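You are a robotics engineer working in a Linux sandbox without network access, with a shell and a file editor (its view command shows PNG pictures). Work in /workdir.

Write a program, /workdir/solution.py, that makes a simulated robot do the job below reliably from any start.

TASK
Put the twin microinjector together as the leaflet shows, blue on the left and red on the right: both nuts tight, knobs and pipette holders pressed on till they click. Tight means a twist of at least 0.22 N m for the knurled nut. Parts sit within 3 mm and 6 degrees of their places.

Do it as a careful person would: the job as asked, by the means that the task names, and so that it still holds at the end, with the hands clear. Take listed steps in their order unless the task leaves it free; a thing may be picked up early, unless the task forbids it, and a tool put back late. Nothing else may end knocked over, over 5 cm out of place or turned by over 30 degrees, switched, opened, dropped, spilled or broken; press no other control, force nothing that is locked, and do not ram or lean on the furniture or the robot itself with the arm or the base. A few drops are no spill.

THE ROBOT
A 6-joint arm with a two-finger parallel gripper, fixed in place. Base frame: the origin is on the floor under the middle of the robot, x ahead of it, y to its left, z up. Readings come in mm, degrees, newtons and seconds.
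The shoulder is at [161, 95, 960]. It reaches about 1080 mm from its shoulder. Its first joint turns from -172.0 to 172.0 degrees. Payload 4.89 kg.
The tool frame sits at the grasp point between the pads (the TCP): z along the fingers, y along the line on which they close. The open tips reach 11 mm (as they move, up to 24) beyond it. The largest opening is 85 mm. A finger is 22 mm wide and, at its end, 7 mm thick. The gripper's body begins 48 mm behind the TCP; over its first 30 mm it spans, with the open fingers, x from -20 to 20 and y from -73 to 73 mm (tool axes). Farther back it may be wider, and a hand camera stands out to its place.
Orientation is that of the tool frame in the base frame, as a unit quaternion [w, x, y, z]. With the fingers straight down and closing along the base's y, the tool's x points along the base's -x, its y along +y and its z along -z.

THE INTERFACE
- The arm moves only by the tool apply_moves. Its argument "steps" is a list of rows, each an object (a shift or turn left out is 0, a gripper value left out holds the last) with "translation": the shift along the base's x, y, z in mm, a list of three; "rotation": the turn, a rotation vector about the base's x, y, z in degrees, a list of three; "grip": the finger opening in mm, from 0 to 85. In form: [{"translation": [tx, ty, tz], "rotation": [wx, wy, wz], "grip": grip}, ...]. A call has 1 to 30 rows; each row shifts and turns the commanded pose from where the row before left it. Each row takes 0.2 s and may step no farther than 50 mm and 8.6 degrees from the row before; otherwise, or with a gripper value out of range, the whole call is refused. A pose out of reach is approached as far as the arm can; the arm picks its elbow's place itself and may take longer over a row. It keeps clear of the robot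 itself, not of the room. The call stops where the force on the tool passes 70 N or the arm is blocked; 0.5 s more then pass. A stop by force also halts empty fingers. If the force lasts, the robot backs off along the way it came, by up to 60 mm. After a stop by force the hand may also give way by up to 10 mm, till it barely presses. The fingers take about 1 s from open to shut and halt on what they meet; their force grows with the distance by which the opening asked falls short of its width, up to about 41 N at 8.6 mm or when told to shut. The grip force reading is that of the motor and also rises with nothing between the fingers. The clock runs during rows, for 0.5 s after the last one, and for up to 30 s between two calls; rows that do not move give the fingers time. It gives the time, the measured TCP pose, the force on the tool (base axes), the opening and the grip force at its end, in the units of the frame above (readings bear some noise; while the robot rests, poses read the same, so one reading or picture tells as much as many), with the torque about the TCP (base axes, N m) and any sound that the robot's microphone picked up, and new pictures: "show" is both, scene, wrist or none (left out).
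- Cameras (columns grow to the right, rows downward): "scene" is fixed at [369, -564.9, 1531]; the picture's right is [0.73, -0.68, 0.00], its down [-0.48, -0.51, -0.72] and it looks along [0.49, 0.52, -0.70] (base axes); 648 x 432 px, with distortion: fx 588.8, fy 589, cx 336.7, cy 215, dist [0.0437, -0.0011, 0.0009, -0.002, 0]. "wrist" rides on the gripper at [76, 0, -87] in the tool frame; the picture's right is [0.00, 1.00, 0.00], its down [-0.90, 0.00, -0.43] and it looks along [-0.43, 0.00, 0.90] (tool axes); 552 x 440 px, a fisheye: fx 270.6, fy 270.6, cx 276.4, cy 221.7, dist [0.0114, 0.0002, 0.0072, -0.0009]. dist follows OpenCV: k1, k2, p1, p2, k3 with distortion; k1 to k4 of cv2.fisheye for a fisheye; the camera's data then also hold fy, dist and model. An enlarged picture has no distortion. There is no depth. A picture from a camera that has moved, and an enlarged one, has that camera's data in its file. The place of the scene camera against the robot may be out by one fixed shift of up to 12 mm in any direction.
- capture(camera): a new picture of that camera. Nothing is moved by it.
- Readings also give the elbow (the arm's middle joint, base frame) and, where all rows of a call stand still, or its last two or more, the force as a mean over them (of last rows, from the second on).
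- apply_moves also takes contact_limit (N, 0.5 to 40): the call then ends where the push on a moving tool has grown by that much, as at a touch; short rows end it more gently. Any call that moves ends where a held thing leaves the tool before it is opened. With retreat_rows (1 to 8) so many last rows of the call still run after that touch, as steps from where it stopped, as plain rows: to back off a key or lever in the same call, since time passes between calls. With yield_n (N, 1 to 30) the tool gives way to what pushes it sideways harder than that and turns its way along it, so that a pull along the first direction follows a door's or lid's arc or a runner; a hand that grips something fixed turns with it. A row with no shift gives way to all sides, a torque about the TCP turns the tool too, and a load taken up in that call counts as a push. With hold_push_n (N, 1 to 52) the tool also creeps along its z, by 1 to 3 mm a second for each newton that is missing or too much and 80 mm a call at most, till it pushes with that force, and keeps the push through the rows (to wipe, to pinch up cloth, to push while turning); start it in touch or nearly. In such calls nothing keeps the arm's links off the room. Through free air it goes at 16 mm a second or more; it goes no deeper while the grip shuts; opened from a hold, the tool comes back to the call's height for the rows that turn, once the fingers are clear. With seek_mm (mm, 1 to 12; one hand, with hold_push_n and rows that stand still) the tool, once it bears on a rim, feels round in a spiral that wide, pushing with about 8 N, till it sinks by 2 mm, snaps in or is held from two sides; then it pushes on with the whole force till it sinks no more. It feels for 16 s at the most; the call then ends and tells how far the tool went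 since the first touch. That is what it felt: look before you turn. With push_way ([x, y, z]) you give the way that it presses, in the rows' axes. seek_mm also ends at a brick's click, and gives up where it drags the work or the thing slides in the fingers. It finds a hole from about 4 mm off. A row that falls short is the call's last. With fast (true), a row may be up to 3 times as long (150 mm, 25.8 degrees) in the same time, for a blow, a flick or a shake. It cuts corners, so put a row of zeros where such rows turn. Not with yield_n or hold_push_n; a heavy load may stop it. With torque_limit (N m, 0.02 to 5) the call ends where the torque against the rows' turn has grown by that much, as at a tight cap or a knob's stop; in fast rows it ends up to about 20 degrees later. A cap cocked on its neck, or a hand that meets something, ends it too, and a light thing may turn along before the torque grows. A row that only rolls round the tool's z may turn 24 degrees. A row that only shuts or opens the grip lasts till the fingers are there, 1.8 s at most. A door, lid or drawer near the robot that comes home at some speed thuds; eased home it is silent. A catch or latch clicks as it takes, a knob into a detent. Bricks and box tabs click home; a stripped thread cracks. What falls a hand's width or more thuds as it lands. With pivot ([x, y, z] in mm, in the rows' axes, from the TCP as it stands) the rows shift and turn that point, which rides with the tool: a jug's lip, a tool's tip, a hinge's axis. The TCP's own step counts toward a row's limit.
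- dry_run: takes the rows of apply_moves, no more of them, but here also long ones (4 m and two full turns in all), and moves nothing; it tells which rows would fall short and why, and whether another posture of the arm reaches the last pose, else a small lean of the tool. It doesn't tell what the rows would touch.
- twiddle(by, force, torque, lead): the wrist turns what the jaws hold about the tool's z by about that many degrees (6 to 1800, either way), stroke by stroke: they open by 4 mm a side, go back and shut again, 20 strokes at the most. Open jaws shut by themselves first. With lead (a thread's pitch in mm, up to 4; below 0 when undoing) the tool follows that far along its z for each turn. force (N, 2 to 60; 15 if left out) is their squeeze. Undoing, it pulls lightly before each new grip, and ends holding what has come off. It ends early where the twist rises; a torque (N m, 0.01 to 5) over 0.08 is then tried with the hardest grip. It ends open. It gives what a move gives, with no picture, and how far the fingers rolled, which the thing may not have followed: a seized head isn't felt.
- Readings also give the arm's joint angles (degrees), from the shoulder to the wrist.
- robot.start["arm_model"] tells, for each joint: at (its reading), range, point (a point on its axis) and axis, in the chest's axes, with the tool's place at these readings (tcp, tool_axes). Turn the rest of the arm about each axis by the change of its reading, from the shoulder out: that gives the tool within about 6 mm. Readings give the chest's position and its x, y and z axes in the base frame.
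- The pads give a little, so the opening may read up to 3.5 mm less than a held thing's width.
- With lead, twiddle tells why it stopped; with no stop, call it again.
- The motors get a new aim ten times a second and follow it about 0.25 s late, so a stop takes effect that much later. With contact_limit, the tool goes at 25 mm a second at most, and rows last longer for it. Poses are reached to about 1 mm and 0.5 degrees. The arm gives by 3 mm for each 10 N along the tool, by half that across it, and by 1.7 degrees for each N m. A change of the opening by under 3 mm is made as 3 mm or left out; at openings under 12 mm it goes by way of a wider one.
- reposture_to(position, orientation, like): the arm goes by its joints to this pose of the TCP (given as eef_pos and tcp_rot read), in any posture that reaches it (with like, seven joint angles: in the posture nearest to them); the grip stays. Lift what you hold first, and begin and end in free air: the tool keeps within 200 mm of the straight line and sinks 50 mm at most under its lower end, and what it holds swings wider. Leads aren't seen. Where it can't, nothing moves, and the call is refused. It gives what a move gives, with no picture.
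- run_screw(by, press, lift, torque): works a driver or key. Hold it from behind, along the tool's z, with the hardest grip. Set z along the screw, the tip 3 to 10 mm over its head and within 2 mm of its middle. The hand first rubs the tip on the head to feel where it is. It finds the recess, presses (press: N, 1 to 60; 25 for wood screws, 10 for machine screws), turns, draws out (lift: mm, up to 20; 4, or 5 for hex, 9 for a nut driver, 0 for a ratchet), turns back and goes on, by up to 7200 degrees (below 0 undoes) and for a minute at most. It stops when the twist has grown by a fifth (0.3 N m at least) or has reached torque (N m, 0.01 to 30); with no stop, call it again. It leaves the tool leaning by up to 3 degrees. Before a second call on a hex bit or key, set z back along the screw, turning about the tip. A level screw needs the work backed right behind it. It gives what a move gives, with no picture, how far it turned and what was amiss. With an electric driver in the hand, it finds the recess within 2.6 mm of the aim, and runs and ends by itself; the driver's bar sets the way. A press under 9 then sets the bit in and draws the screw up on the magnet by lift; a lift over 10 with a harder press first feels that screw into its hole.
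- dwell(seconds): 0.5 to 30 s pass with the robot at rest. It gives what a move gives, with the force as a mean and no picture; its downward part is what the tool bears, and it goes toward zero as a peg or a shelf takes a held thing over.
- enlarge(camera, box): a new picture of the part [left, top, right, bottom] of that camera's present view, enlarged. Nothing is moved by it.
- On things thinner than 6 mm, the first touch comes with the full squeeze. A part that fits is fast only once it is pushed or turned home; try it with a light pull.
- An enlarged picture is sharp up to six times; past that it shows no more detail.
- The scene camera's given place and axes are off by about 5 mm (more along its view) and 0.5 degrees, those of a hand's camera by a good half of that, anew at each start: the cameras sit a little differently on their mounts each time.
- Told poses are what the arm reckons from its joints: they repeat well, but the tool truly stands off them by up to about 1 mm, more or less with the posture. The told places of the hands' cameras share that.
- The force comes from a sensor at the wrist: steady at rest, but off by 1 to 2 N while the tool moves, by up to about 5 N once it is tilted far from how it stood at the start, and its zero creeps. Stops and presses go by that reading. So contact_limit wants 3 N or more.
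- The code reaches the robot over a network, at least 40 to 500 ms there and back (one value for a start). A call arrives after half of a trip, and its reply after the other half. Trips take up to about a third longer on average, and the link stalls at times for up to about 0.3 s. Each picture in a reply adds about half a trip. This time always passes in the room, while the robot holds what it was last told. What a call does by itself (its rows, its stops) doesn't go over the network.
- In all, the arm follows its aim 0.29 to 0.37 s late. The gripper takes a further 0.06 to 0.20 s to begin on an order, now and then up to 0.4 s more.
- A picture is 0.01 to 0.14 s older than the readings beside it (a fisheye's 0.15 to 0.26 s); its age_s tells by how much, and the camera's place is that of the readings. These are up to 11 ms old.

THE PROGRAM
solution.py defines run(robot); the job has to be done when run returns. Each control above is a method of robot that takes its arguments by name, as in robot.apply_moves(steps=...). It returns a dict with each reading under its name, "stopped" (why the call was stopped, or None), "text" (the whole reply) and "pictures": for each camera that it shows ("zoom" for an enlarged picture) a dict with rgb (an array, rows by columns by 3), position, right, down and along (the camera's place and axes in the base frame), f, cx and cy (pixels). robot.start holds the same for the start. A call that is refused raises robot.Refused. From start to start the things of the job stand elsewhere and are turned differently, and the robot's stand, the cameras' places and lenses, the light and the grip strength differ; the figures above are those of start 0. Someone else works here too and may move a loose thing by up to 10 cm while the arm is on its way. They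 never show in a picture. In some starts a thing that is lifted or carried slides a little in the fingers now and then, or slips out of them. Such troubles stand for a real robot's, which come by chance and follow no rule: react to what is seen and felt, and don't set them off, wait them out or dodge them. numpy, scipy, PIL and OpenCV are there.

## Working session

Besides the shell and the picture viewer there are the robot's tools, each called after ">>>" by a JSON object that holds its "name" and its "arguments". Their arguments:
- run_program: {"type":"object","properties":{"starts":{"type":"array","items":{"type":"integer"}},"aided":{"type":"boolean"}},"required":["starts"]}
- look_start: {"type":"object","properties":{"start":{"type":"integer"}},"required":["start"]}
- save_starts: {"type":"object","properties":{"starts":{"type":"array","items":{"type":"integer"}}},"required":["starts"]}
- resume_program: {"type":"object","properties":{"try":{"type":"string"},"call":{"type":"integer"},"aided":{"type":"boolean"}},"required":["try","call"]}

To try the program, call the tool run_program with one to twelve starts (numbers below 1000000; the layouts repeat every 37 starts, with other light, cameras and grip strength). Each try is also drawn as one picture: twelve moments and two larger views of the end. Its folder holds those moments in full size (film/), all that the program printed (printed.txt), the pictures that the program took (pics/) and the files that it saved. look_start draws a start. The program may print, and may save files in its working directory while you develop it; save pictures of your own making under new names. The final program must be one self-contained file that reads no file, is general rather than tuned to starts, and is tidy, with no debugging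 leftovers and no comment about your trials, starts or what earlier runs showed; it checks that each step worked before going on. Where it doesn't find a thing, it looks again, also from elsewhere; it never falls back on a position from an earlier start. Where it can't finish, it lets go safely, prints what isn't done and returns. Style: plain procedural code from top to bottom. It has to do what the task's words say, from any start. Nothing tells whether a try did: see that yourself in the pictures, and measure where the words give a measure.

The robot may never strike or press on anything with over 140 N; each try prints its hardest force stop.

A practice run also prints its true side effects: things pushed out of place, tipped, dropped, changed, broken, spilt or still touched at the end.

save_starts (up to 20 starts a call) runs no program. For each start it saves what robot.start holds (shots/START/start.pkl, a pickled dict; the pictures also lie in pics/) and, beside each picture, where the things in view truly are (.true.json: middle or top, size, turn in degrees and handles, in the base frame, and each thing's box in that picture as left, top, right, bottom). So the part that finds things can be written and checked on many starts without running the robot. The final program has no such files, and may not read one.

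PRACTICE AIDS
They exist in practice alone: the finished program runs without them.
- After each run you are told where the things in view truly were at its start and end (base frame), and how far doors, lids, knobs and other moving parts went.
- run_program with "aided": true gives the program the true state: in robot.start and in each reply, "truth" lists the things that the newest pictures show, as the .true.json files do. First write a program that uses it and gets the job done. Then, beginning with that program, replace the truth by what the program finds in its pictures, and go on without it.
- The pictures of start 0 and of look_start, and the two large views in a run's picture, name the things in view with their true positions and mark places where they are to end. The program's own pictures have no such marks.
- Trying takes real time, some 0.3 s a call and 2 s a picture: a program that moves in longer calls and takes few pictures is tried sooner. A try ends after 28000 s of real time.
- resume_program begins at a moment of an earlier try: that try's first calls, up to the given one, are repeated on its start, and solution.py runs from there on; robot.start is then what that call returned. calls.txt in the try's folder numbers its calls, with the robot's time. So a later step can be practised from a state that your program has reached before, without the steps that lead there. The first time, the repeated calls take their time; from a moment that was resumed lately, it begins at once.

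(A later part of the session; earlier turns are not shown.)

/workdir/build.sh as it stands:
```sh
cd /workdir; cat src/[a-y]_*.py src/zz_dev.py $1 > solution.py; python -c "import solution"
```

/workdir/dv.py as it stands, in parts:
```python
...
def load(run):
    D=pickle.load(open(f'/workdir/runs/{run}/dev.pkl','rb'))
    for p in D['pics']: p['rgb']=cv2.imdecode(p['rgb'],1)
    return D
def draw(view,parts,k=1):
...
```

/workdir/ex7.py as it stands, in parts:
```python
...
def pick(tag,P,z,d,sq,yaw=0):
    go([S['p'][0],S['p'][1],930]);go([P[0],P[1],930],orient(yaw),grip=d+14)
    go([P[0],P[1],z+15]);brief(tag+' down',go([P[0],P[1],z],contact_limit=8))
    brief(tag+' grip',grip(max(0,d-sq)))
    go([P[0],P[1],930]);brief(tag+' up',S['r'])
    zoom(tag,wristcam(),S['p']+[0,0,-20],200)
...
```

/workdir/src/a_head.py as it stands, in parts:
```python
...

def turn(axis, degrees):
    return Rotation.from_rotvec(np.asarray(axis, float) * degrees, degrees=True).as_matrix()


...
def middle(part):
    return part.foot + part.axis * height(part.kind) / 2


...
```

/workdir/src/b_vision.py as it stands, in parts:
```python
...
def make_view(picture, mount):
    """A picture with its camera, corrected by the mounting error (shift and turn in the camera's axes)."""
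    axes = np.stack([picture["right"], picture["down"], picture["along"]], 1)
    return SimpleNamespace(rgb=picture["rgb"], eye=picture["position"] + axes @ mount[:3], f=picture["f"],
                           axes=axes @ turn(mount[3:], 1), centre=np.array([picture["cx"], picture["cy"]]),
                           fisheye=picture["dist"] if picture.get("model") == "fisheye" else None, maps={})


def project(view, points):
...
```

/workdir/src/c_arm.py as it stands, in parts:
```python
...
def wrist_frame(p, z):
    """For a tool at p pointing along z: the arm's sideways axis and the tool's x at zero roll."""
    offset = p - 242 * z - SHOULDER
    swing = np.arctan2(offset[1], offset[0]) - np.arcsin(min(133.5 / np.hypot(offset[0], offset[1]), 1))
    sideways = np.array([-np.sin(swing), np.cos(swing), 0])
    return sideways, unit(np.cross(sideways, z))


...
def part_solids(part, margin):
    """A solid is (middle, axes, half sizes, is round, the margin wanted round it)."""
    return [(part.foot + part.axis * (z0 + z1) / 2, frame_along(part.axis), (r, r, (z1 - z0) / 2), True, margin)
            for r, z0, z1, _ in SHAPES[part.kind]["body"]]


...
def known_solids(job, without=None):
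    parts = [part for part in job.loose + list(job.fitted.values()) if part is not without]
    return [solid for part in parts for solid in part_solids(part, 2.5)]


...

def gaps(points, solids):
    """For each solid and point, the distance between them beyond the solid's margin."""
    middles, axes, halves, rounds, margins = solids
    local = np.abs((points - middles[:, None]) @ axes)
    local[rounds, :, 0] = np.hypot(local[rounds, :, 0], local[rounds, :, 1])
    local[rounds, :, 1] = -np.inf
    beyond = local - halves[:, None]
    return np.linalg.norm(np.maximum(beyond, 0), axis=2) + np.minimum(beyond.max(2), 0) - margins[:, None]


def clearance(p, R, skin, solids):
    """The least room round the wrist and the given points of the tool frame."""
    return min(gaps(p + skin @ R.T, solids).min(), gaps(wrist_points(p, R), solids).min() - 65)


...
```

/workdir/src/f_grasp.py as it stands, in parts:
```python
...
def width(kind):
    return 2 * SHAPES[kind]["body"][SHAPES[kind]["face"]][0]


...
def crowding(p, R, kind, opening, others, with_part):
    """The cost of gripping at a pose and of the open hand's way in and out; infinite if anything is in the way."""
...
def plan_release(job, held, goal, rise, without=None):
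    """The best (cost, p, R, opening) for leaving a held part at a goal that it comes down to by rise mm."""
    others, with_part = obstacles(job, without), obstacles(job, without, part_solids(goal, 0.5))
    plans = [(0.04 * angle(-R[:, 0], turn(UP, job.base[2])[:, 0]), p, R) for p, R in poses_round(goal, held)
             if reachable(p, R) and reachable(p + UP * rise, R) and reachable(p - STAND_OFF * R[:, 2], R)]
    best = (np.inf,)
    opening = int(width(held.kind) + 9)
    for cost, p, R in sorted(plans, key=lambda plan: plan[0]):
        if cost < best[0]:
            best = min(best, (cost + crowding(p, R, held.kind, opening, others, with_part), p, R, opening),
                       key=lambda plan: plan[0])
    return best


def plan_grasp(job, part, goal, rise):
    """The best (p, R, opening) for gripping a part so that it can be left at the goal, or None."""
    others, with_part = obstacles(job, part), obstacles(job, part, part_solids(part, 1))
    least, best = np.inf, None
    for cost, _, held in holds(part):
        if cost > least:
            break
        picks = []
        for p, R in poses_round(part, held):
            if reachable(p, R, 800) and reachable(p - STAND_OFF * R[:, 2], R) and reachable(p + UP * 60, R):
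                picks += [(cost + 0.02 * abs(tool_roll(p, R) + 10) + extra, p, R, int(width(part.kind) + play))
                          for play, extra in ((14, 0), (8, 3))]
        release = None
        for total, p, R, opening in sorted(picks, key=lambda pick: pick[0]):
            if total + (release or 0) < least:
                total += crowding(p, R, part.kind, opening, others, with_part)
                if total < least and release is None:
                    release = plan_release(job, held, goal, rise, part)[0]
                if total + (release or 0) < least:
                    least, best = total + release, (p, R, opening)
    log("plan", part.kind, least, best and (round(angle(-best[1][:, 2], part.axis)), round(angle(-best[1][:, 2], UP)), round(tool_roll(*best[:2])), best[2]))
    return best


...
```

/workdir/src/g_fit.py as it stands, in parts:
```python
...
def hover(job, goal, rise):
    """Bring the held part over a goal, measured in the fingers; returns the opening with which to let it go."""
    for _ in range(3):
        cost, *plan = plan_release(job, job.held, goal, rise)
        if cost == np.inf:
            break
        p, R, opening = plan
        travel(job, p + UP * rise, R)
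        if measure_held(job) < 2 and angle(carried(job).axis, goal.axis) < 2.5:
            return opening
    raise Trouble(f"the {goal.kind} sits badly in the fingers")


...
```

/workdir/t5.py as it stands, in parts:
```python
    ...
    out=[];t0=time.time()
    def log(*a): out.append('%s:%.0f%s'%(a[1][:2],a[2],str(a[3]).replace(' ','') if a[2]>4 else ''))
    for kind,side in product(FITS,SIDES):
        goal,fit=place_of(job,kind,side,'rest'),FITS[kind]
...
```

```bash
cd /workdir && python - <<'E'
c=open('src/c_arm.py').read()
a=c.index('def gaps');b=c.index('def clearance')
c=c[:a]+'''def gaps(points, solids):
    """For each solid and point, the distance between them beyond the solid's margin."""
    middles, axes, halves, rounds, margins = solids
    inverse = np.float32(axes.transpose(1, 2, 0))
    x, y, z = (np.abs(inverse[:, k].T @ np.float32(points.T) - np.float32(np.sum(middles * axes[:, :, k], 1))[:, None])
               for k in range(3))
    x[rounds], y[rounds] = np.sqrt(x[rounds] ** 2 + y[rounds] ** 2), -1e4
    x, y, z = (values - np.float32(halves[:, k, None]) for k, values in enumerate((x, y, z)))
    outside = np.sqrt(sum(np.maximum(values, 0) ** 2 for values in (x, y, z)))
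    return outside + np.minimum(np.maximum(np.maximum(x, y), z), 0) - np.float32(margins[:, None])


'''+c[b:]
c=c.replace('''    inverse = np.float32(axes.transpose(1, 2, 0))
    x, y, z = (np.abs(inverse[:, k].T @ np.float32(points.T) - np.float32(np.sum(middles * axes[:, :, k], 1))[:, None])
               for k in range(3))
''','''    x, y, z = (np.abs(np.float32(way @ points.T - np.sum(way * middles, 1)[:, None])) for way in np.moveaxis(axes, 2, 0))
''')
c=c.replace('''    parts = [part for part in job.loose + list(job.fitted.values()) if part is not without]
    return [solid for part in parts for solid in part_solids(part, 2.5)]''','''    return [solid for parts, margin in ((job.loose, 2.5), (job.fitted.values(), 1))
            for part in parts if part is not without for solid in part_solids(part, margin)]''')
c=c.replace('np.cross(','cross(')
open('src/c_arm.py','w').write(c)
h=open('src/a_head.py').read()
h=h.replace('''def turn(axis, degrees):''','''def cross(a, b):
    return np.array([a[1] * b[2] - a[2] * b[1], a[2] * b[0] - a[0] * b[2], a[0] * b[1] - a[1] * b[0]], float)


def turn(axis, degrees):''')
open('src/a_head.py','w').write(h)
g=open('src/f_grasp.py').read()
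a=g.index('        release = None');b=g.index('    log("plan"')
g=g[:a]+'''        releasable = False
        for total, p, R, opening in sorted(picks, key=lambda pick: pick[0]):
            if total < least:
                total += crowding(p, R, part.kind, opening, others, with_part)
            if total < least:
                releasable = releasable or plan_release(job, held, goal, rise, part)
                if not releasable:
                    break
                least, best = total, (p, R, opening)
'''+g[b:]
a=g.index('    best = (np.inf,)');b=g.index('def plan_grasp')
g=g[:a]+'''    least, best = np.inf, None
    opening = int(width(held.kind) + 9)
    for total, p, R in sorted(plans, key=lambda plan: plan[0]):
        if total < least:
            total += crowding(p, R, held.kind, opening, others, with_part)
        if total < least:
            least, best = total, (p, R, opening)
    return best


'''+g[b:]
g=g.replace("The best (cost, p, R, opening) for leaving a held part at a goal that it comes down to by rise mm.","The best (p, R, opening) for leaving a held part at a goal that it comes down to by rise mm, or None.")
g=g.replace("np.cross(","cross(")
open('src/f_grasp.py','w').write(g)
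f=open('src/g_fit.py').read()
f=f.replace('''        cost, *plan = plan_release(job, job.held, goal, rise)
        if cost == np.inf:''','''        plan = plan_release(job, job.held, goal, rise)
        if not plan:''')
open('src/g_fit.py','w').write(f)
t=open('t5.py').read().replace("    def log(*a): out","    import dv\n    def log(*a): out").replace("    for kind,side in product","    dv.log=log\n    for kind,side in product")
open('t5.py','w').write(t)
E
sh build.sh; python t5.py 0 1 2 3 4 5 6 7 8 9 10 11 &  python t5.py 12 13 14 15 16 17 18 19 20 21 22 23; wait
```

```text
0 2s ri:1 ri:1 ba:0 ba:3 nu:0 nu:0 pi:9(8,8,29,36) pi:0 kn:3 kn:7(16,16,-14,55) ho:3 ho:0
1 2s ri:1 ri:1 ba:0 ba:0 nu:0 nu:0 pi:2 pi:9(16,16,-16,36) kn:0 kn:3 ho:0 ho:0
2 1s ri:1 ri:1 ba:1 ba:0 nu:0 nu:1 pi:0 pi:0 kn:0 kn:0 ho:0 ho:0
3 1s ri:2 ri:1 ba:0 ba:0 nu:0 nu:0 pi:3 pi:0 kn:0 kn:2 ho:0 ho:0
4 1s ri:1 ri:1 ba:0 ba:0 nu:0 nu:0 pi:2 pi:0 kn:0 kn:0 ho:0 ho:0
5 2s ri:4 ri:1 ba:0 ba:0 nu:0 nu:0 pi:0 pi:2 kn:0 kn:1 ho:0 ho:0
6 1s ri:1 ri:1 ba:0 ba:0 nu:0 nu:0 pi:0 pi:0 kn:0 kn:5(8,8,-5,55) ho:0 ho:0
7 1s ri:1 ri:1 ba:0 ba:0 nu:0 nu:0 pi:4(8,8,-7,36) pi:0 kn:0 kn:2 ho:0 ho:0
8 1s ri:1 ri:1 ba:2 ba:0 nu:0 nu:0 pi:3 pi:0 kn:1 kn:0 ho:0 ho:0
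9 2s ri:1 ri:2 ba:7(16,16,-27,36) ba:0 nu:0 nu:1 pi:0 pi:0 kn:7(16,16,8,55) kn:1 ho:3 ho:0
10 1s ri:2 ri:1 ba:0 ba:2 nu:0 nu:1 pi:0 pi:0 kn:1 kn:0 ho:0 ho:0
   lying {'name': 'injector barrel', 'centre': [771.0, -409.0, 748.0], 'size': [29.0, 29.0, 62.0], 'yaw': -1.0, 'tilt': 93, 'foot_top_z': [728.0, 767.0], 'box': [477, 365, 510, 399]}
11 4s ri:18(24,24,-32,41) ri:1 ba:0 ba:33(72,21,43,36) nu:0 nu:0 pi:0 pi:0 kn:1 kn:1 ho:0 ho:0
12 1s ri:1 ri:1 ba:0 ba:0 nu:0 nu:0 pi:0 pi:0 kn:0 kn:0 ho:0 ho:0
13 1s ri:1 ri:2 ba:0 ba:0 nu:0 nu:0 pi:0 pi:0 kn:0 kn:2 ho:0 ho:0
14 1s ri:1 ri:1 ba:7(24,24,-3,36) ba:2 nu:3 nu:0 pi:0 pi:0 kn:1 kn:1 ho:3 ho:0
15 2s ri:1 ri:9(8,8,-22,41) ba:0 ba:0 nu:0 nu:1 pi:0 pi:0 kn:0 kn:0 ho:0 ho:0
16 1s ri:1 ri:1 ba:0 ba:5(16,16,-8,36) nu:0 nu:0 pi:0 pi:0 kn:0 kn:11(24,17,9,55) ho:2 ho:2
   lying {'name': 'red piston', 'centre': [686.0, -294.0, 745.0], 'size': [22.0, 22.0, 62.0], 'yaw': 103.0, 'tilt': 83, 'foot_top_z': [725.0, 764.0], 'box': [415, 185, 441, 196]}
17 5s ri:1 ri:22(24,24,157,41) ba:0 ba:2 nu:0 nu:0 pi:2 pi:15(24,59,146,36) kn:0 kn:0 ho:3 ho:0
18 1s ri:1 ri:1 ba:0 ba:0 nu:0 nu:0 pi:0 pi:0 kn:1 kn:1 ho:0 ho:0
19 1s ri:1 ri:1 ba:0 ba:2 nu:0 nu:0 pi:2 pi:0 kn:0 kn:0 ho:0 ho:0
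20 3s ri:1 ri:12(16,16,38,41) ba:0 ba:0 nu:0 nu:0 pi:0 pi:0 kn:0 kn:0 ho:0 ho:0
21 2s ri:1 ri:9(8,8,-9,41) ba:2 ba:2 nu:0 nu:0 pi:0 pi:0 kn:0 kn:0 ho:0 ho:0
22 1s ri:1 ri:1 ba:0 ba:2 nu:0 nu:0 pi:0 pi:0 kn:3 kn:0 ho:4 ho:0
23 1s ri:1 ri:2 ba:0 ba:0 nu:0 nu:0 pi:0 pi:0 kn:0 kn:1 ho:0 ho:0
```

>>> {"name": "run_program", "arguments": {"starts": [12,1], "aided": true}}

```text
start 12: the program ran to its end; ended at 1608 s after 680 calls; force stops 0; side effects: none; picture: runs/014_start12/film.png
truly, at the start (base frame, mm): seal ring middle [644.0, 150.0, 747.0], turned 18.0 degrees; injector barrel middle [880.0, 102.0, 774.0], turned 44.0 degrees; blue piston middle [805.0, 17.0, 774.0], turned -103.0 degrees; seal ring middle [707.0, -239.0, 747.0], turned 147.0 degrees; injector barrel middle [751.0, -321.0, 774.0], turned 12.0 degrees; red piston middle [886.0, -326.0, 774.0], turned 6.0 degrees; knurled nut middle [698.0, 214.0, 756.0], turned -52.0 degrees; blue knob middle [781.0, 173.0, 752.0], turned -154.0 degrees; blue pipette holder middle [835.0, 235.0, 793.0], turned -90.0 degrees; knurled nut middle [819.0, -223.0, 756.0], turned -161.0 degrees; red knob middle [810.0, -407.0, 752.0], turned 158.0 degrees; red pipette holder middle [805.0, -320.0, 793.0], turned -90.0 degrees; injector base middle [700.0, -80.0, 771.0], turned -90.0 degrees; injector kit board middle [775.0, -80.0, 761.0], turned -90.0 degrees
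truly, at the end (base frame, mm): injector barrel middle [717.0, -32.0, 820.0], turned 27.0 degrees; blue piston middle [717.0, -32.0, 842.0], turned -102.0 degrees; injector barrel middle [716.0, -128.0, 820.0], turned 45.0 degrees; red piston middle [716.0, -129.0, 842.0], turned 22.0 degrees; knurled nut middle [716.0, -32.0, 784.0], turned -83.0 degrees; blue knob middle [717.0, -32.0, 872.0], turned -168.0 degrees; blue pipette holder middle [549.0, -91.0, 742.0], turned 60.0 degrees; knurled nut middle [716.0, -128.0, 784.0], turned -157.0 degrees; red knob middle [716.0, -129.0, 872.0], turned -172.0 degrees; red pipette holder middle [805.0, -320.0, 793.0], turned -90.0 degrees; injector base middle [700.0, -80.0, 771.0], turned -90.0 degrees; injector kit board middle [775.0, -80.0, 761.0], turned -90.0 degrees; microinjector leaflet middle [1042.0, -100.0, 868.0], turned -90.0 degrees
red nut: the nut does not find its way in
blue holder: the holder is not in its place
blue holder: the holder does not find its way in
blue holder: the holder does not find its way in
blue holder: the holder is not in its place
Giving up: the holder is not in its place
Not done: blue holder, red holder

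start 1: the program ran to its end; ended at 479 s after 237 calls; force stops 0; side effects: mi nut blue is still touched; picture: runs/014_start1/film.png
truly, at the start (base frame, mm): seal ring middle [662.0, -156.0, 744.0], turned 158.0 degrees; injector barrel middle [958.0, -70.0, 774.0], turned -174.0 degrees; blue piston middle [960.0, 246.0, 774.0], turned -127.0 degrees; seal ring middle [687.0, -332.0, 747.0], turned 167.0 degrees; injector barrel middle [739.0, -456.0, 774.0], turned -9.0 degrees; red piston middle [954.0, -376.0, 774.0], turned -59.0 degrees; knurled nut middle [785.0, 310.0, 754.0], turned 32.0 degrees; blue knob middle [801.0, 154.0, 752.0], turned 1.0 degrees; blue pipette holder middle [885.0, 235.0, 793.0], turned -90.0 degrees; knurled nut middle [849.0, -156.0, 756.0], turned -147.0 degrees; red knob middle [900.0, -410.0, 752.0], turned -179.0 degrees; red pipette holder middle [855.0, -320.0, 793.0], turned -90.0 degrees
truly, at the end (base frame, mm): seal ring middle [766.0, -32.0, 785.0], turned 161.0 degrees; injector barrel middle [766.0, -32.0, 820.0], turned 178.0 degrees; blue piston middle [960.0, 246.0, 774.0], turned -127.0 degrees; seal ring middle [766.0, -128.0, 785.0], turned -165.0 degrees; injector barrel middle [766.0, -128.0, 820.0], turned 21.0 degrees; red piston middle [954.0, -376.0, 774.0], turned -59.0 degrees; knurled nut middle [766.0, -31.0, 881.0], turned 5.0 degrees; blue knob middle [801.0, 154.0, 752.0], turned 1.0 degrees; blue pipette holder middle [885.0, 235.0, 793.0], turned -90.0 degrees; knurled nut middle [849.0, -156.0, 756.0], turned -147.0 degrees; red knob middle [900.0, -410.0, 752.0], turned -179.0 degrees; red pipette holder middle [855.0, -320.0, 793.0], turned -90.0 degrees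; injector base middle [750.0, -80.0, 771.0], turned -90.0 degrees; injector kit board middle [825.0, -80.0, 761.0], turned -90.0 degrees; microinjector leaflet middle [1095.0, -80.0, 868.0], turned -90.0 degrees
blue nut: the nut does not find its way in
blue nut: the nut does not find its way in
blue nut: the nut does not find its way in
blue nut: the nut does not find its way in
Giving up: the nut does not find its way in
Not done: blue nut, red nut, blue piston, red piston, blue knob, red knob, blue holder, red holder
```

```bash
cd /workdir; grep -v -e '  cand' -e '  push' -e '^\S* \S* plan' runs/014_start12/log.txt | cut -c1-260 | head -120
```

```text
[25 p13] cal [699.79 -80.95  -0.06 735.  ] [-0.13 -2.46  0.6   0.02  0.07 -0.16]
[74 p37] ==== ring blue
[77 p38] pre ring 0.75 [-0.03  0.13  0.  ] [643.2  149.09 747.  ] true [644.0, 150.0, 747.0] 0
[80 p38] grip 25.6 6.3 [0.23 0.2  0.9 ] [1.2  0.71 0.87] [ 1.39 -0.   26.3 ]
[83 p39] held ring (0.53, [-0.3, 0.0, 0.2], 0.6) (0.53, [-0.3, 0.0, 0.2], 0.6) (0.58, [-3.8, -0.5, 4.9], -2.6) [716.16 -33.19 823.98] true [717.0, -33.0, 824.0] 0
[84 p40] base 0.75 [ 0.1  -0.21  0.04  0.  ]
[90 p40] aim [-0.69  0.17  3.28] 0.61
[91 p40] touch [-0.59  0.27 16.78] mouth 19.0 [ 0.1   0.3  -0.52]
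[92 p40] STOP apply_moves stopped in row 3: it sank and bears again, or is held from two sides; the commanded pose is now the measured one 
[92 p40] SEEK [ 0.91  0.57 -2.81] [0.5  0.58 6.89] touch: [1.6, 0.8, -2.4]
chest position: [-0.2, -0.1, 959.9]
chest axes: [[1.0, 0.0001, -0.0001], [-0.0001, 1.0, 0.0], [0.0001, 0.0, 1.0]]
stopped in row 3: it sank and bears again, or is held from two sides; the commanded pose is now the measured one
[93 p40] pushed [ 0.45  0.77 -1.11] [ 3.66  0.1  -2.29] False
[99 p42] inspect ring blue 0.49 [-1.53  0.52  0.13] 0.99 true [716.0, -32.0, 785.0] 0
[99 p42] ==== ring red
[102 p43] pre ring 0.75 [ 0.24 -0.11  0.  ] [ 705.63 -239.73  747.  ] true [707.0, -239.0, 747.0] 0
[105 p43] grip 25.2 5.5 [0.41 0.69 0.96] [ 0.17 -0.27 -0.03] [ 0.33  0.   25.4 ]
[108 p44] held ring (0.6, [-3.5, -0.5, 5.2], -2.4) (0.6, [-3.7, -0.5, 5.4], -2.7) (0.6, [-3.7, -0.5, 5.4], -2.7) [ 719.45 -129.08  819.63] true [717.0, -128.0, 825.0] 0
[110 p45] held ring (0.6, [-0.4, 0.1, -0.2], -0.1) (0.6, [-0.4, 0.1, -0.2], -0.1) (0.6, [-0.5, 0.1, -0.0], -0.3) [ 716.13 -129.4   823.83] true [714.0, -128.0, 829.0] 3
[111 p46] base 0.75 [-0.05  0.24  0.02  0.  ]
[117 p46] aim [-0.51 -0.67  3.93] 0.25
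[119 p46] touch [ 0.09 -0.17 10.43] mouth 19.0 [0.7  0.2  0.05]
[126 p46] pushed [ 1.87 -0.27  4.94] [7.02 1.49 2.07] False
[132 p48] inspect ring red 0.6 [-1.    0.18 11.66] 6.12 true [716.0, -128.0, 797.0] 11
[146 p50] inspect ring red 0.5 [-1.32  0.42 -0.56] 0.28 true [716.0, -128.0, 785.0] 0
[146 p50] ==== barrel blue
[149 p51] pre barrel 0.43 [ 0.34 -0.05  0.  ] [879.22 100.68 774.  ] true [880.0, 102.0, 774.0] 0
[152 p51] grip 22.8 23.8 [0.23 0.52 1.83] [0.68 0.42 0.4 ] [ 0.47 -0.   50.8 ]
[155 p52] held barrel (0.43, [0.2, 0.1, -0.0], -0.3) (0.43, [0.2, 0.1, 0.0], -0.3) (0.43, [0.4, 0.1, -0.3], -0.4) [715.41 -33.   851.3 ] true [717.0, -32.0, 851.0] 0
[156 p53] base 0.75 [-0.1   0.2   0.04  0.  ]
[160 p53] aim [-0.19  1.02  2.9 ] 0.57
[162 p53] touch [-0.39  0.32  0.2 ] mouth 11.0 [-0.34  0.43  2.55]
[166 p53] pushed [-0.29  0.22  0.2 ] [0.25 0.34 0.51] False
[172 p55] inspect barrel blue 0.36 [-0.03 -0.25 -0.49] 0.39 true [717.0, -32.0, 820.0] 0
[172 p55] ==== barrel red
[175 p56] pre barrel 0.42 [0.5  0.05 0.  ] [ 749.45 -321.49  774.  ] true [751.0, -321.0, 774.0] 0
[178 p56] grip 22.3 23.2 [0.28 0.74 0.53] [ 0.65 -0.21  0.2 ] [ 0.72  0.   50.6 ]
[181 p57] held barrel (0.4, [0.0, -0.5, -0.1], -0.3) (0.4, [0.0, -0.5, -0.1], -0.3) (0.4, [0.1, -0.5, -0.4], -0.5) [ 715.87 -128.36  851.91] true [717.0, -128.0, 852.0] 1
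[182 p58] base 0.75 [ 0.13 -0.18 -0.03  0.  ]
[186 p58] aim [ 0.19 -0.59  3.31] 0.15
[187 p58] touch [-0.61 -0.39  9.21] mouth 11.0 [-0.2   0.5  -0.14]
[188 p58] STOP apply_moves stopped in row 3: it sank and bears again, or is held from two sides; the commanded pose is now the measured one 
[188 p58] SEEK [-1.7  -0.59  0.2 ] [-1.03  1.3   6.76] ince the first touch: [-1.8, -0.2, 0.2]
chest position: [0.1, 0.1, 959.9]
chest axes: [[1.0, 0.0, 0.0], [0.0, 1.0, 0.0], [0.0, 0.0, 1.0]]
stopped in row 3: it sank and bears again, or is held from two sides; the commanded pose is now the measured one
[189 p58] pushed [-1.4  -0.59  1.9 ] [ 0.47  0.83 -0.34] False
[195 p60] inspect barrel red 0.37 [-0.98  0.18 -0.9 ] 0.3 true [716.0, -128.0, 820.0] 0
[195 p60] ==== nut blue
[198 p61] pre nut 0.68 [-0.15 -0.12  0.  ] [697.08 212.67 756.5 ] true [698.0, 214.0, 756.0] 0
[201 p61] grip 42.0 38.0 [0.31 0.72 0.68] [-0.68  0.03 -0.14] [-0.78 -0.   34.4 ]
[204 p62] held nut (0.56, [0.3, -0.2, 0.2], 0.5) (0.56, [0.3, -0.2, 0.2], 0.5) (0.56, [0.7, -0.2, -0.1], 0.9) [716.05 -33.01 883.48] true [717.0, -32.0, 884.0] 0
[205 p63] base 0.76 [ 0.18 -0.23 -0.09  0.  ]
[209 p63] aim [-0.22  0.12  3.58] 0.34
[211 p63] touch [-0.32  0.42  0.18] mouth 74.0 [-0.01  0.77  0.4 ]
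[214 p63] pushed [-0.32  0.42  0.18] [0.11 0.4  1.33] False
[222 p63] twiddle [-0.12  0.67 -1.74] 540.0 None .9]
chest axes: [[1.0, 0.0, 0.0], [0.0, 1.0, 0.0], [0.0, 0.0, 1.0]]
fingers rolled: 540.0
strokes: 5
[223 p63] twiddle [-0.82  0.07 -3.14] 540.0 None .9]
chest axes: [[1.0, 0.0, 0.0], [0.0, 1.0, 0.0], [0.0, 0.0, 1.0]]
fingers rolled: 540.0
strokes: 5
[224 p63] STOP twiddle the twist at the wrist rose to the torque asked for 
[224 p63] twiddle [-0.92  0.27 -3.04] 0.0 None 0, 1.0]]
fingers rolled: 0.0
strokes: 2
stopped: the twist at the wrist rose to the torque asked for
[229 p65] inspect nut blue 0.46 [-0.91  0.2  -0.19] 0.23 true [716.0, -32.0, 784.0] 0
[229 p65] ==== nut red
[232 p66] pre nut 0.64 [ 0.21 -0.03  0.  ] [ 817.59 -223.86  756.5 ] true [819.0, -223.0, 756.0] 0
[235 p66] grip 42.4 37.3 [0.18 0.55 1.  ] [-0.09  0.16 -0.34] [-0.17  0.   34.2 ]
[238 p67] held nut (0.56, [0.1, -0.3, -0.0], 0.1) (0.56, [0.1, -0.3, -0.0], 0.1) (0.56, [0.2, -0.3, -0.1], 0.2) [ 715.7  -129.81  884.42] true [717.0, -129.0, 885.0] 0
[239 p68] base 0.75 [-0.08  0.2   0.    0.  ]
[245 p68] aim [-0.53  0.16  3.12] 0.62
[247 p68] touch [-0.13 -0.67 51.42] mouth 74.0 [0.4  0.   0.91]
[248 p68] SEEK [ 0.37 -0.21 51.22] [0.58 0.98 7.96] ]
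elbow: [272.9, -81.8, 1319.3]
joints allow a turn about the tool's z of: [190.0, -150.0]
the tool went since the first touch: [0.0, 0.3, -0.1]
chest position: [-0.0, 0.1, 959.9]
chest axes: [[1.0, 0.0, 0.0002], [0.0, 1.0, 0.0], [-0.0002, 0.0, 1.0]]
[249 p68] TROUBLE the nut does not find its way in
[249 p68] ==== nut red
[251 p69] held nut (0.52, [1.7, 0.2, -0.3], 5.6) (0.52, [1.7, 0.1, -0.3], 5.6) (0.52, [1.7, 0.1, -0.3], 5.6) [ 715.94 -128.94  885.13] true [717.0, -128.0, 885.0] 6
[253 p70] held nut (0.54, [0.1, -0.1, -0.2], -0.2) (0.54, [0.1, -0.1, -0.2], -0.2) (0.54, [0.4, -0.1, -0.8], -0.2) [ 715.14 -129.14  884.7 ] true [716.0, -128.0, 885.0] 0
[254 p71] base 0.74 [-0.1  -0.08  0.03  0.  ]
[260 p71] aim [0.4  0.07 3.7 ] 0.42
[262 p71] touch [-0.1  -0.33 51.1 ] mouth 74.0 [ 0.    0.4  -0.39]
[263 p71] STOP apply_moves stopped in row 3: it sank and bears again, or is held from two sides; the commanded pose is now the measured one 
[263 p71] SEEK [-1.8   0.17 -1.18] [0.24 1.19 5.41] nce the first touch: [-2.7, 0.4, -52.6]
chest position: [0.1, 0.1, 959.9]
chest axes: [[1.0, 0.0, 0.0], [0.0, 1.0, 0.0], [0.0, 0.0, 1.0]]
stopped in row 3: it sank and bears again, or is held from two sides; the commanded pose is now the measured one
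[264 p71] pushed [-1.7   0.11  0.72] [ 0.29  0.45 -2.  ] False
[272 p71] twiddle [-1.01  0.14 -2.34] 540.0 None .9]
chest axes: [[1.0, 0.0, 0.0], [0.0, 1.0, 0.0], [0.0, 0.0, 1.0]]
fingers rolled: 540.0
strokes: 5
[273 p71] twiddle [-0.91  0.04 -4.84] 540.0 None .9]
chest axes: [[1.0, 0.0, 0.0], [0.0, 1.0, 0.0], [0.0, 0.0, 1.0]]
fingers rolled: 540.0
strokes: 5
[274 p71] STOP twiddle the twist at the wrist rose to the torque asked for 
[274 p71] twiddle [-1.01  0.24 -4.84] 18.0 None , 1.0]]
fingers rolled: 18.0
strokes: 2
stopped: the twist at the wrist rose to the torque asked for
[279 p73] inspect nut red 0.48 [-1.02  0.22 -0.3 ] 0.06 true [716.0, -128.0, 784.0] 0
[279 p73] ==== piston blue
[282 p74] pre piston 0.57 [-0.09 -0.15  0.  ] [803.79  15.84 774.  ] true [805.0, 17.0, 774.0] 0
[285 p74] grip 21.6 47.6 [0.27 0.44 0.94] [0.61 0.86 0.07] [ 0.48 -0.   66.  ]
[288 p75] held piston (0.43, [-0.2, 0.0, 0.3], -0.1) (0.43, [-0.2, 0.0, 0.3], -0.1) (0.45, [-1.7, 0.0, 2.2], -0.2) [715.43 -32.92 901.82] true [717.0, -32.0, 902.0] 0
[289 p76] base 0.74 [-0.12 -0.06 -0.09  0.  ]
[295 p76] aim [-0.1  -0.07  3.82] 0.24
[297 p76] touch [-0.63  0.86 28.72] mouth 40.0 [ 0.    1.6  -6.27]
[312 p76] pushed [ 0.2   0.23 -0.58] [0.06 0.48 1.15] False
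[318 p78] inspect piston blue 0.37 [ 0.06 -0.14 -0.47] 0.46 true [717.0, -32.0, 842.0] 0
```

```bash
cd /workdir && grep -E '^\[' runs/014_start12/log.txt | awk -F'[[ ]' '$2>318' | grep -v -e '  cand' -e '  push' -e 'grip ' -e 'base ' | cut -c1-230 | head -70; echo; grep -E '^\[' runs/014_start1/log.txt | grep -e cal -e aim -e touch -e 'held' -e inspect -e real| cut -c1-200 | head -40
```

```text
[321 p79] pre piston 0.57 [0.34 0.02 0.  ] [ 884.53 -326.76  774.  ] true [886.0, -326.0, 774.0] 0
[327 p80] held piston (0.43, [-0.2, -0.1, 0.3], 0.0) (0.43, [-0.2, -0.1, 0.3], 0.0) (0.46, [-1.5, -0.2, 2.1], 0.0) [ 715.76 -129.03  901.54] true [717.0, -129.0, 902.0] 1
[334 p81] aim [-0.33  0.72  2.84] 0.34
[335 p81] touch [-0.96  0.72 37.04] mouth 40.0 [-0.5   0.3  -1.34]
[336 p81] STOP apply_moves stopped in row 3: it sank and bears again, or is held from two sides; the commanded pose is now the measured one 
[336 p81] SEEK [-0.77  0.72 -0.25] [-1.39  0.36  4.03] ce the first touch: [-1.0, -0.3, -18.5]
[341 p81] pushed [-0.67  0.72 -0.35] [-0.11  0.19  1.25] False
[347 p83] inspect piston red 0.35 [-1.32  0.33 -0.61] 0.28 true [716.0, -128.0, 842.0] 0
[347 p83] ==== knob blue
[347 p83] plan knob 0.04 (0, 0, -12, 55)
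[350 p84] pre knob 0.6 [ 0.19 -0.26  0.  ] [780.36 171.52 752.  ] true [781.0, 173.0, 752.0] 0
[356 p85] held knob (0.54, [-0.4, -0.2, 0.2], 0.5) (0.54, [-0.4, -0.2, 0.2], 0.5) (0.54, [-0.7, -0.2, 0.6], 0.3) [716.13 -33.95 901.45] true [717.0, -33.0, 902.0] 0
[363 p86] aim [0.28 0.63 3.75] 0.51
[365 p86] touch [0.48 0.53 0.85] mouth 10.0 [-0.62  0.26  2.79]
[368 p86] HEARD snap
[370 p86] pushed [ 0.48  0.28 -0.75] [-0.27  0.26  1.41] True
[376 p88] inspect knob blue 0.61 [-0.38  0.49 -0.5 ] 0.41 true [717.0, -32.0, 872.0] 0
[376 p88] ==== knob red
[376 p88] plan knob 0.05 (0, 0, -8, 55)
[379 p89] pre knob 0.6 [0.41 0.2  0.  ] [ 808.81 -407.51  752.  ] true [810.0, -407.0, 752.0] 0
[385 p90] held knob (0.59, [-0.2, -0.3, 0.3], 0.5) (0.59, [-0.2, -0.3, 0.3], 0.5) (0.59, [-0.5, -0.3, 0.6], 0.3) [ 716.09 -130.62  900.98] true [717.0, -130.0, 901.0] 1
[392 p91] aim [-0.06  0.73  4.28] 0.61
[394 p91] touch [-0.26  0.33  0.98] mouth 10.0 [-1.12  0.36  3.96]
[397 p91] HEARD snap
[399 p91] pushed [-0.46 -0.17 -0.52] [-0.45  0.5   1.21] True
[405 p93] inspect knob red 0.63 [-0.77  0.05 -0.87] 0.54 true [716.0, -128.0, 872.0] 0
[405 p93] ==== holder blue
[405 p93] plan holder 0.3 (0, 0, -8, 27)
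[408 p94] pre holder 0.48 [-0.5  -0.27  0.  ] [833.91 233.58 793.  ] true [835.0, 235.0, 793.0] 0
[414 p95] held holder (0.54, [-6.3, -0.4, 8.6], 1.5) (0.54, [-6.7, -0.4, 9.4], 1.8) (0.54, [-6.3, -0.4, 8.5], 1.5) [674.45  -5.44 842.77] true [669.0, -5.0, 851.0] 0
[416 p96] held holder (0.54, [0.2, -0.2, 0.2], -0.2) (0.54, [0.2, -0.2, 0.2], -0.1) (0.54, [-0.1, -0.2, 0.8], 0.1) [665.97  -4.89 850.73] true [661.0, -4.0, 859.0] 1
[423 p97] aim [-0.33 -0.2   2.83] 0.26
[425 p97] touch [0.37 0.   9.23] mouth 18.0 [-0.3   0.6   0.86]
[434 p97] pushed [ 0.29 -0.37  5.66] [0.78 0.67 2.32] False
[440 p99] inspect holder blue 0.0 [-0.79  0.24 15.44] 1.06 true [635.0, 422.0, 742.0] 90
[440 p99] TROUBLE the holder is not in its place
[495 p126]     close 0.1 [-28.47  16.82  32.42] 76
[501 p129]     close 0.12 [-33.15  18.16  35.42] 69
[507 p132]     close 0.11 [-38.68  24.2   43.18] 58
[513 p135]     close 0.11 [-28.45  27.67  26.07] 46
[519 p138]     close 0.12 [-27.98  30.07  25.38] 44
[629 p193]     close 0.42 [-66.3  501.77   5.83] 90
[629 p193] ==== holder blue
[629 p193] plan holder 34.75 (64, 26, 17, 27)
[632 p194] pre holder 0.48 [-0.39  0.08  0.  ] [633.65 420.97 740.83] true [635.0, 422.0, 742.0] 90
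[638 p195] held holder (0.46, [-0.5, -0.3, -0.1], 0.6) (0.55, [-3.9, -0.3, 6.6], -3.8) (0.55, [-4.2, -0.3, 7.1], -4.3) [669.27  -5.63 851.91] true [665.0, -4.0, 852.0] 1
[640 p196] held holder (0.55, [-0.4, 0.2, -0.3], -0.1) (0.55, [-0.4, 0.2, -0.2], -0.1) (0.54, [-1.1, 0.2, 0.8], -1.1) [666.63  -5.84 851.03] true [663.0, -4.0, 851.0] 4
[647 p197] aim [0.91 0.49 3.24] 0.28
[648 p197] touch [ 0.84  0.57 17.81] mouth 18.0 [-3.5   0.9   1.19]
[649 p197] SEEK [ 0.91  0.01 16.06] [-3.7   1.45  7.52]  [361.0, -55.9, 1254.9]
[650 p197] TROUBLE the holder does not find its way in
[650 p197] ==== holder blue
[652 p198] held holder (0.44, [-1.8, -0.3, -0.5], -1.2) (0.43, [-5.0, -0.4, 5.4], 2.6) (0.41, [-5.5, -0.3, 4.1], -4.8) [665.84  -4.73 852.83] true [662.0, -3.0, 853.0] 2
[659 p199] aim [-0.31  0.58  3.95] 1.36
[660 p199] touch [-0.11  0.68 17.95] mouth 18.0 [-3.5   2.1   0.55]
[661 p199] SEEK [ 0.14  0.41 16.45] [-3.98  1.69  7.24] : [364.0, -54.0, 1252.0]
[662 p199] TROUBLE the holder does not find its way in
[662 p199] ==== holder blue
[664 p200] held holder (0.44, [-1.7, 0.2, 0.0], -0.6) (0.44, [-1.6, 0.2, -0.2], -0.4) (0.43, [-2.6, 0.2, 1.4], -1.6) [666.25  -4.41 852.84] true [662.0, -2.0, 853.0] 4
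[667 p201] aim [-0.19 -0.18  3.34] 0.54
[668 p201] touch [-0.15 -0.09 17.67] mouth 18.0 [-3.3   1.5   0.96]
[669 p201] STOP apply_moves stopped in row 3: it sank and bears again, or is held from two sides; the commanded pose is now the measured one 
[669 p201] SEEK [-5.23  0.76 -0.79] [-3.69  1.3   6.28] ce the first touch: [-5.0, 1.1, -18.8]
[674 p201] pushed [-5.25  0.56 -1.98] [-3.44  1.13  0.48] False
[680 p203] inspect holder blue 0.01 [-4.91  0.21  1.19] 2.97 true [549.0, -91.0, 742.0] 90
[680 p203] TROUBLE the holder is not in its place
[680 p203] real 2100.02 cpu 61.28 sim 1607.6

[15 p8] cal [750.71 -79.55  -0.03 734.94] [ 1.46 -2.86 -4.65  0.14  0.03 -0.23]
[85 p40] held ring (0.53, [-0.1, -0.4, 0.1], -0.0) (0.57, [-4.7, 0.3, 6.1], -5.1) (0.57, [-4.8, 0.3, 6.1], -5.1) [767.05 -31.91 824.29] true [767.0, -32.0, 824.0] 1
[88 p41] aim [ 0.26 -0.02  3.46] 0.24
[89 p41] touch [-0.14 -0.42 16.26] mouth 19.0 [ 0.   -0.2  -0.47]
[90 p41] STOP apply_moves stopped in row 3: it sank and bears again, or is held from two sides; the commanded pose is now the measured one 
[90 p41] SEEK [-0.95 -0.92 -1.45] [-1.42 -0.59  4.33] nce the first touch: [0.1, -0.6, -10.5]
[97 p43] inspect ring blue 0.51 [-1.45 -0.42  0.18] 0.43 true [766.0, -32.0, 785.0] 0
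[106 p45] held ring (0.57, [-0.7, 0.7, 0.6], 0.8) (0.59, [-4.8, 0.1, 5.9], -2.9) (0.59, [-4.8, 0.1, 5.9], -2.9) [ 767.23 -126.99  823.59] true [767.0, -128.0, 824.0] 0
[113 p46] aim [-0.01  0.15  3.15] 0.99
[115 p46] touch [-0.51  0.15  7.35] mouth 19.0 [-0.3  -0.1  -1.02]
[129 p48] inspect ring red 0.5 [-1.68 -0.31  0.35] 1.19 true [766.0, -128.0, 785.0] 0
[138 p50] held barrel (0.43, [0.0, 0.4, -0.3], -0.1) (0.39, [-13.0, 0.7, -6.7], -29.1) (0.43, [0.2, 0.5, -0.6], -0.2) [767.13 -31.52 851.1 ] true [768.0, -32.0, 851.0] 0
[145 p51] aim [ 0.18 -0.12  2.77] 0.19
[146 p51] touch [-0.42 -0.02  8.77] mouth 11.0 [ 0.  -0.2 -0.6]
[156 p53] inspect barrel blue 0.37 [-1.21 -0.73  0.08] 0.3 true [766.0, -33.0, 820.0] 0
[165 p55] held barrel (0.42, [0.0, 0.3, -0.3], 0.3) (0.38, [-13.4, 0.5, -7.7], -30.0) (0.42, [0.3, 0.3, -0.6], 0.3) [ 767.64 -126.72  851.02] true [768.0, -127.0, 851.0] 1
[168 p56] aim [-0.11 -0.27  3.59] 0.32
[170 p56] touch [-0.41 -0.17  0.48] mouth 11.0 [-2.45 -0.23  1.98]
[180 p58] inspect barrel red 0.37 [-0.32  0.21  0.23] 0.32 true [766.0, -128.0, 820.0] 0
[189 p60] held nut (0.56, [-0.1, 0.4, -0.1], -0.2) (0.56, [-0.1, 0.4, -0.1], -0.3) (0.56, [-0.3, 0.5, 0.0], -0.5) [766.05 -30.58 884.31] true [766.0, -31.0, 884.0] 1
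[195 p61] aim [-0.12  0.83  3.67] 0.15
[197 p61] touch [ 0.08  0.43 52.07] mouth 74.0 [-0.3   0.2   0.73]
[201 p62] held nut (0.56, [0.2, -0.3, 0.2], 2.0) (0.56, [0.4, -0.3, 0.1], 2.2) (0.57, [1.6, -0.3, -0.9], 3.1) [767.1  -31.52 883.99] true [767.0, -32.0, 884.0] 2
[208 p63] aim [-0.13  0.58  2.56] 2.04
[210 p63] touch [ 0.07 -0.02 50.46] mouth 74.0 [ 0.   -0.3   0.21]
[214 p64] held nut (0.45, [0.3, 0.2, 0.1], -0.2) (0.55, [3.2, 0.2, -1.8], 7.0) (0.54, [3.1, 0.2, -1.5], 7.1) [765.21 -31.74 886.79] true [766.0, -32.0, 886.0] 6
[216 p65] held nut (0.56, [0.1, 0.0, 0.4], -0.1) (0.56, [0.1, 0.0, 0.3], -0.3) (0.56, [-0.3, 0.1, 0.9], -0.4) [766.74 -31.52 883.53] true [768.0, -32.0, 883.0] 1
[221 p66] aim [ 0.16 -0.1   3.79] 0.4
[223 p66] touch [-0.01 -0.14 52.29] mouth 74.0 [0.  0.1 1. ]
[227 p67] held nut (0.55, [0.3, -0.1, 0.1], 3.0) (0.55, [0.3, -0.1, 0.1], 3.0) (0.55, [0.5, -0.1, -0.0], 3.1) [767.3  -31.85 884.65] true [767.0, -32.0, 885.0] 2
[229 p68] held nut (0.58, [-0.1, 0.1, -0.1], 0.0) (0.58, [-0.1, 0.1, -0.1], -0.0) (0.58, [-0.3, 0.1, 0.1], -0.1) [766.79 -32.44 884.54] true [767.0, -33.0, 885.0] 1
[233 p69] aim [-0.02 -0.    3.7 ] 0.13
[235 p69] touch [ 0.18  0.2  52.1 ] mouth 74.0 [-0.1   0.1  -0.03]
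[237 p69] real 666.63 cpu 28.56 sim 479.0
```

```bash
cd /workdir && cat > t6.py <<'E'
from dv import *
D=load('014_start12');ims=[]
for i,part,R in D['held']:
    if i+1 in (39,95,75,195):
        v=make_view(D['pics'][i],D['mount']);q=project(v,middle(part)).astype(int);k=2
        if part.kind=='holder': q[1]-=0
        w=110 if part.kind=='ring' else 190;h=110 if part.kind=='ring' else 190;k=4 if part.kind=='ring' else 2.3
        a=draw(v,[part],k);y0=max(0,q[1]-h);x0=max(0,q[0]-w//2)
        w=200 if part.kind=='ring' else 170;x0=q[0]-w//2
        ims.append(a[int(y0*k):int((y0+2*h)*k),int(x0*k):int((x0+w)*k)])
W=np.hstack([np.pad(i,((0,900-len(i)),(0,0),(0,0))) for i in ims]);cv2.imwrite('pics/m.png',cv2.resize(W[...,::-1],None,fx=.8,fy=.8,interpolation=cv2.INTER_AREA))
E
python t6.py
```

```text
(no output)
```

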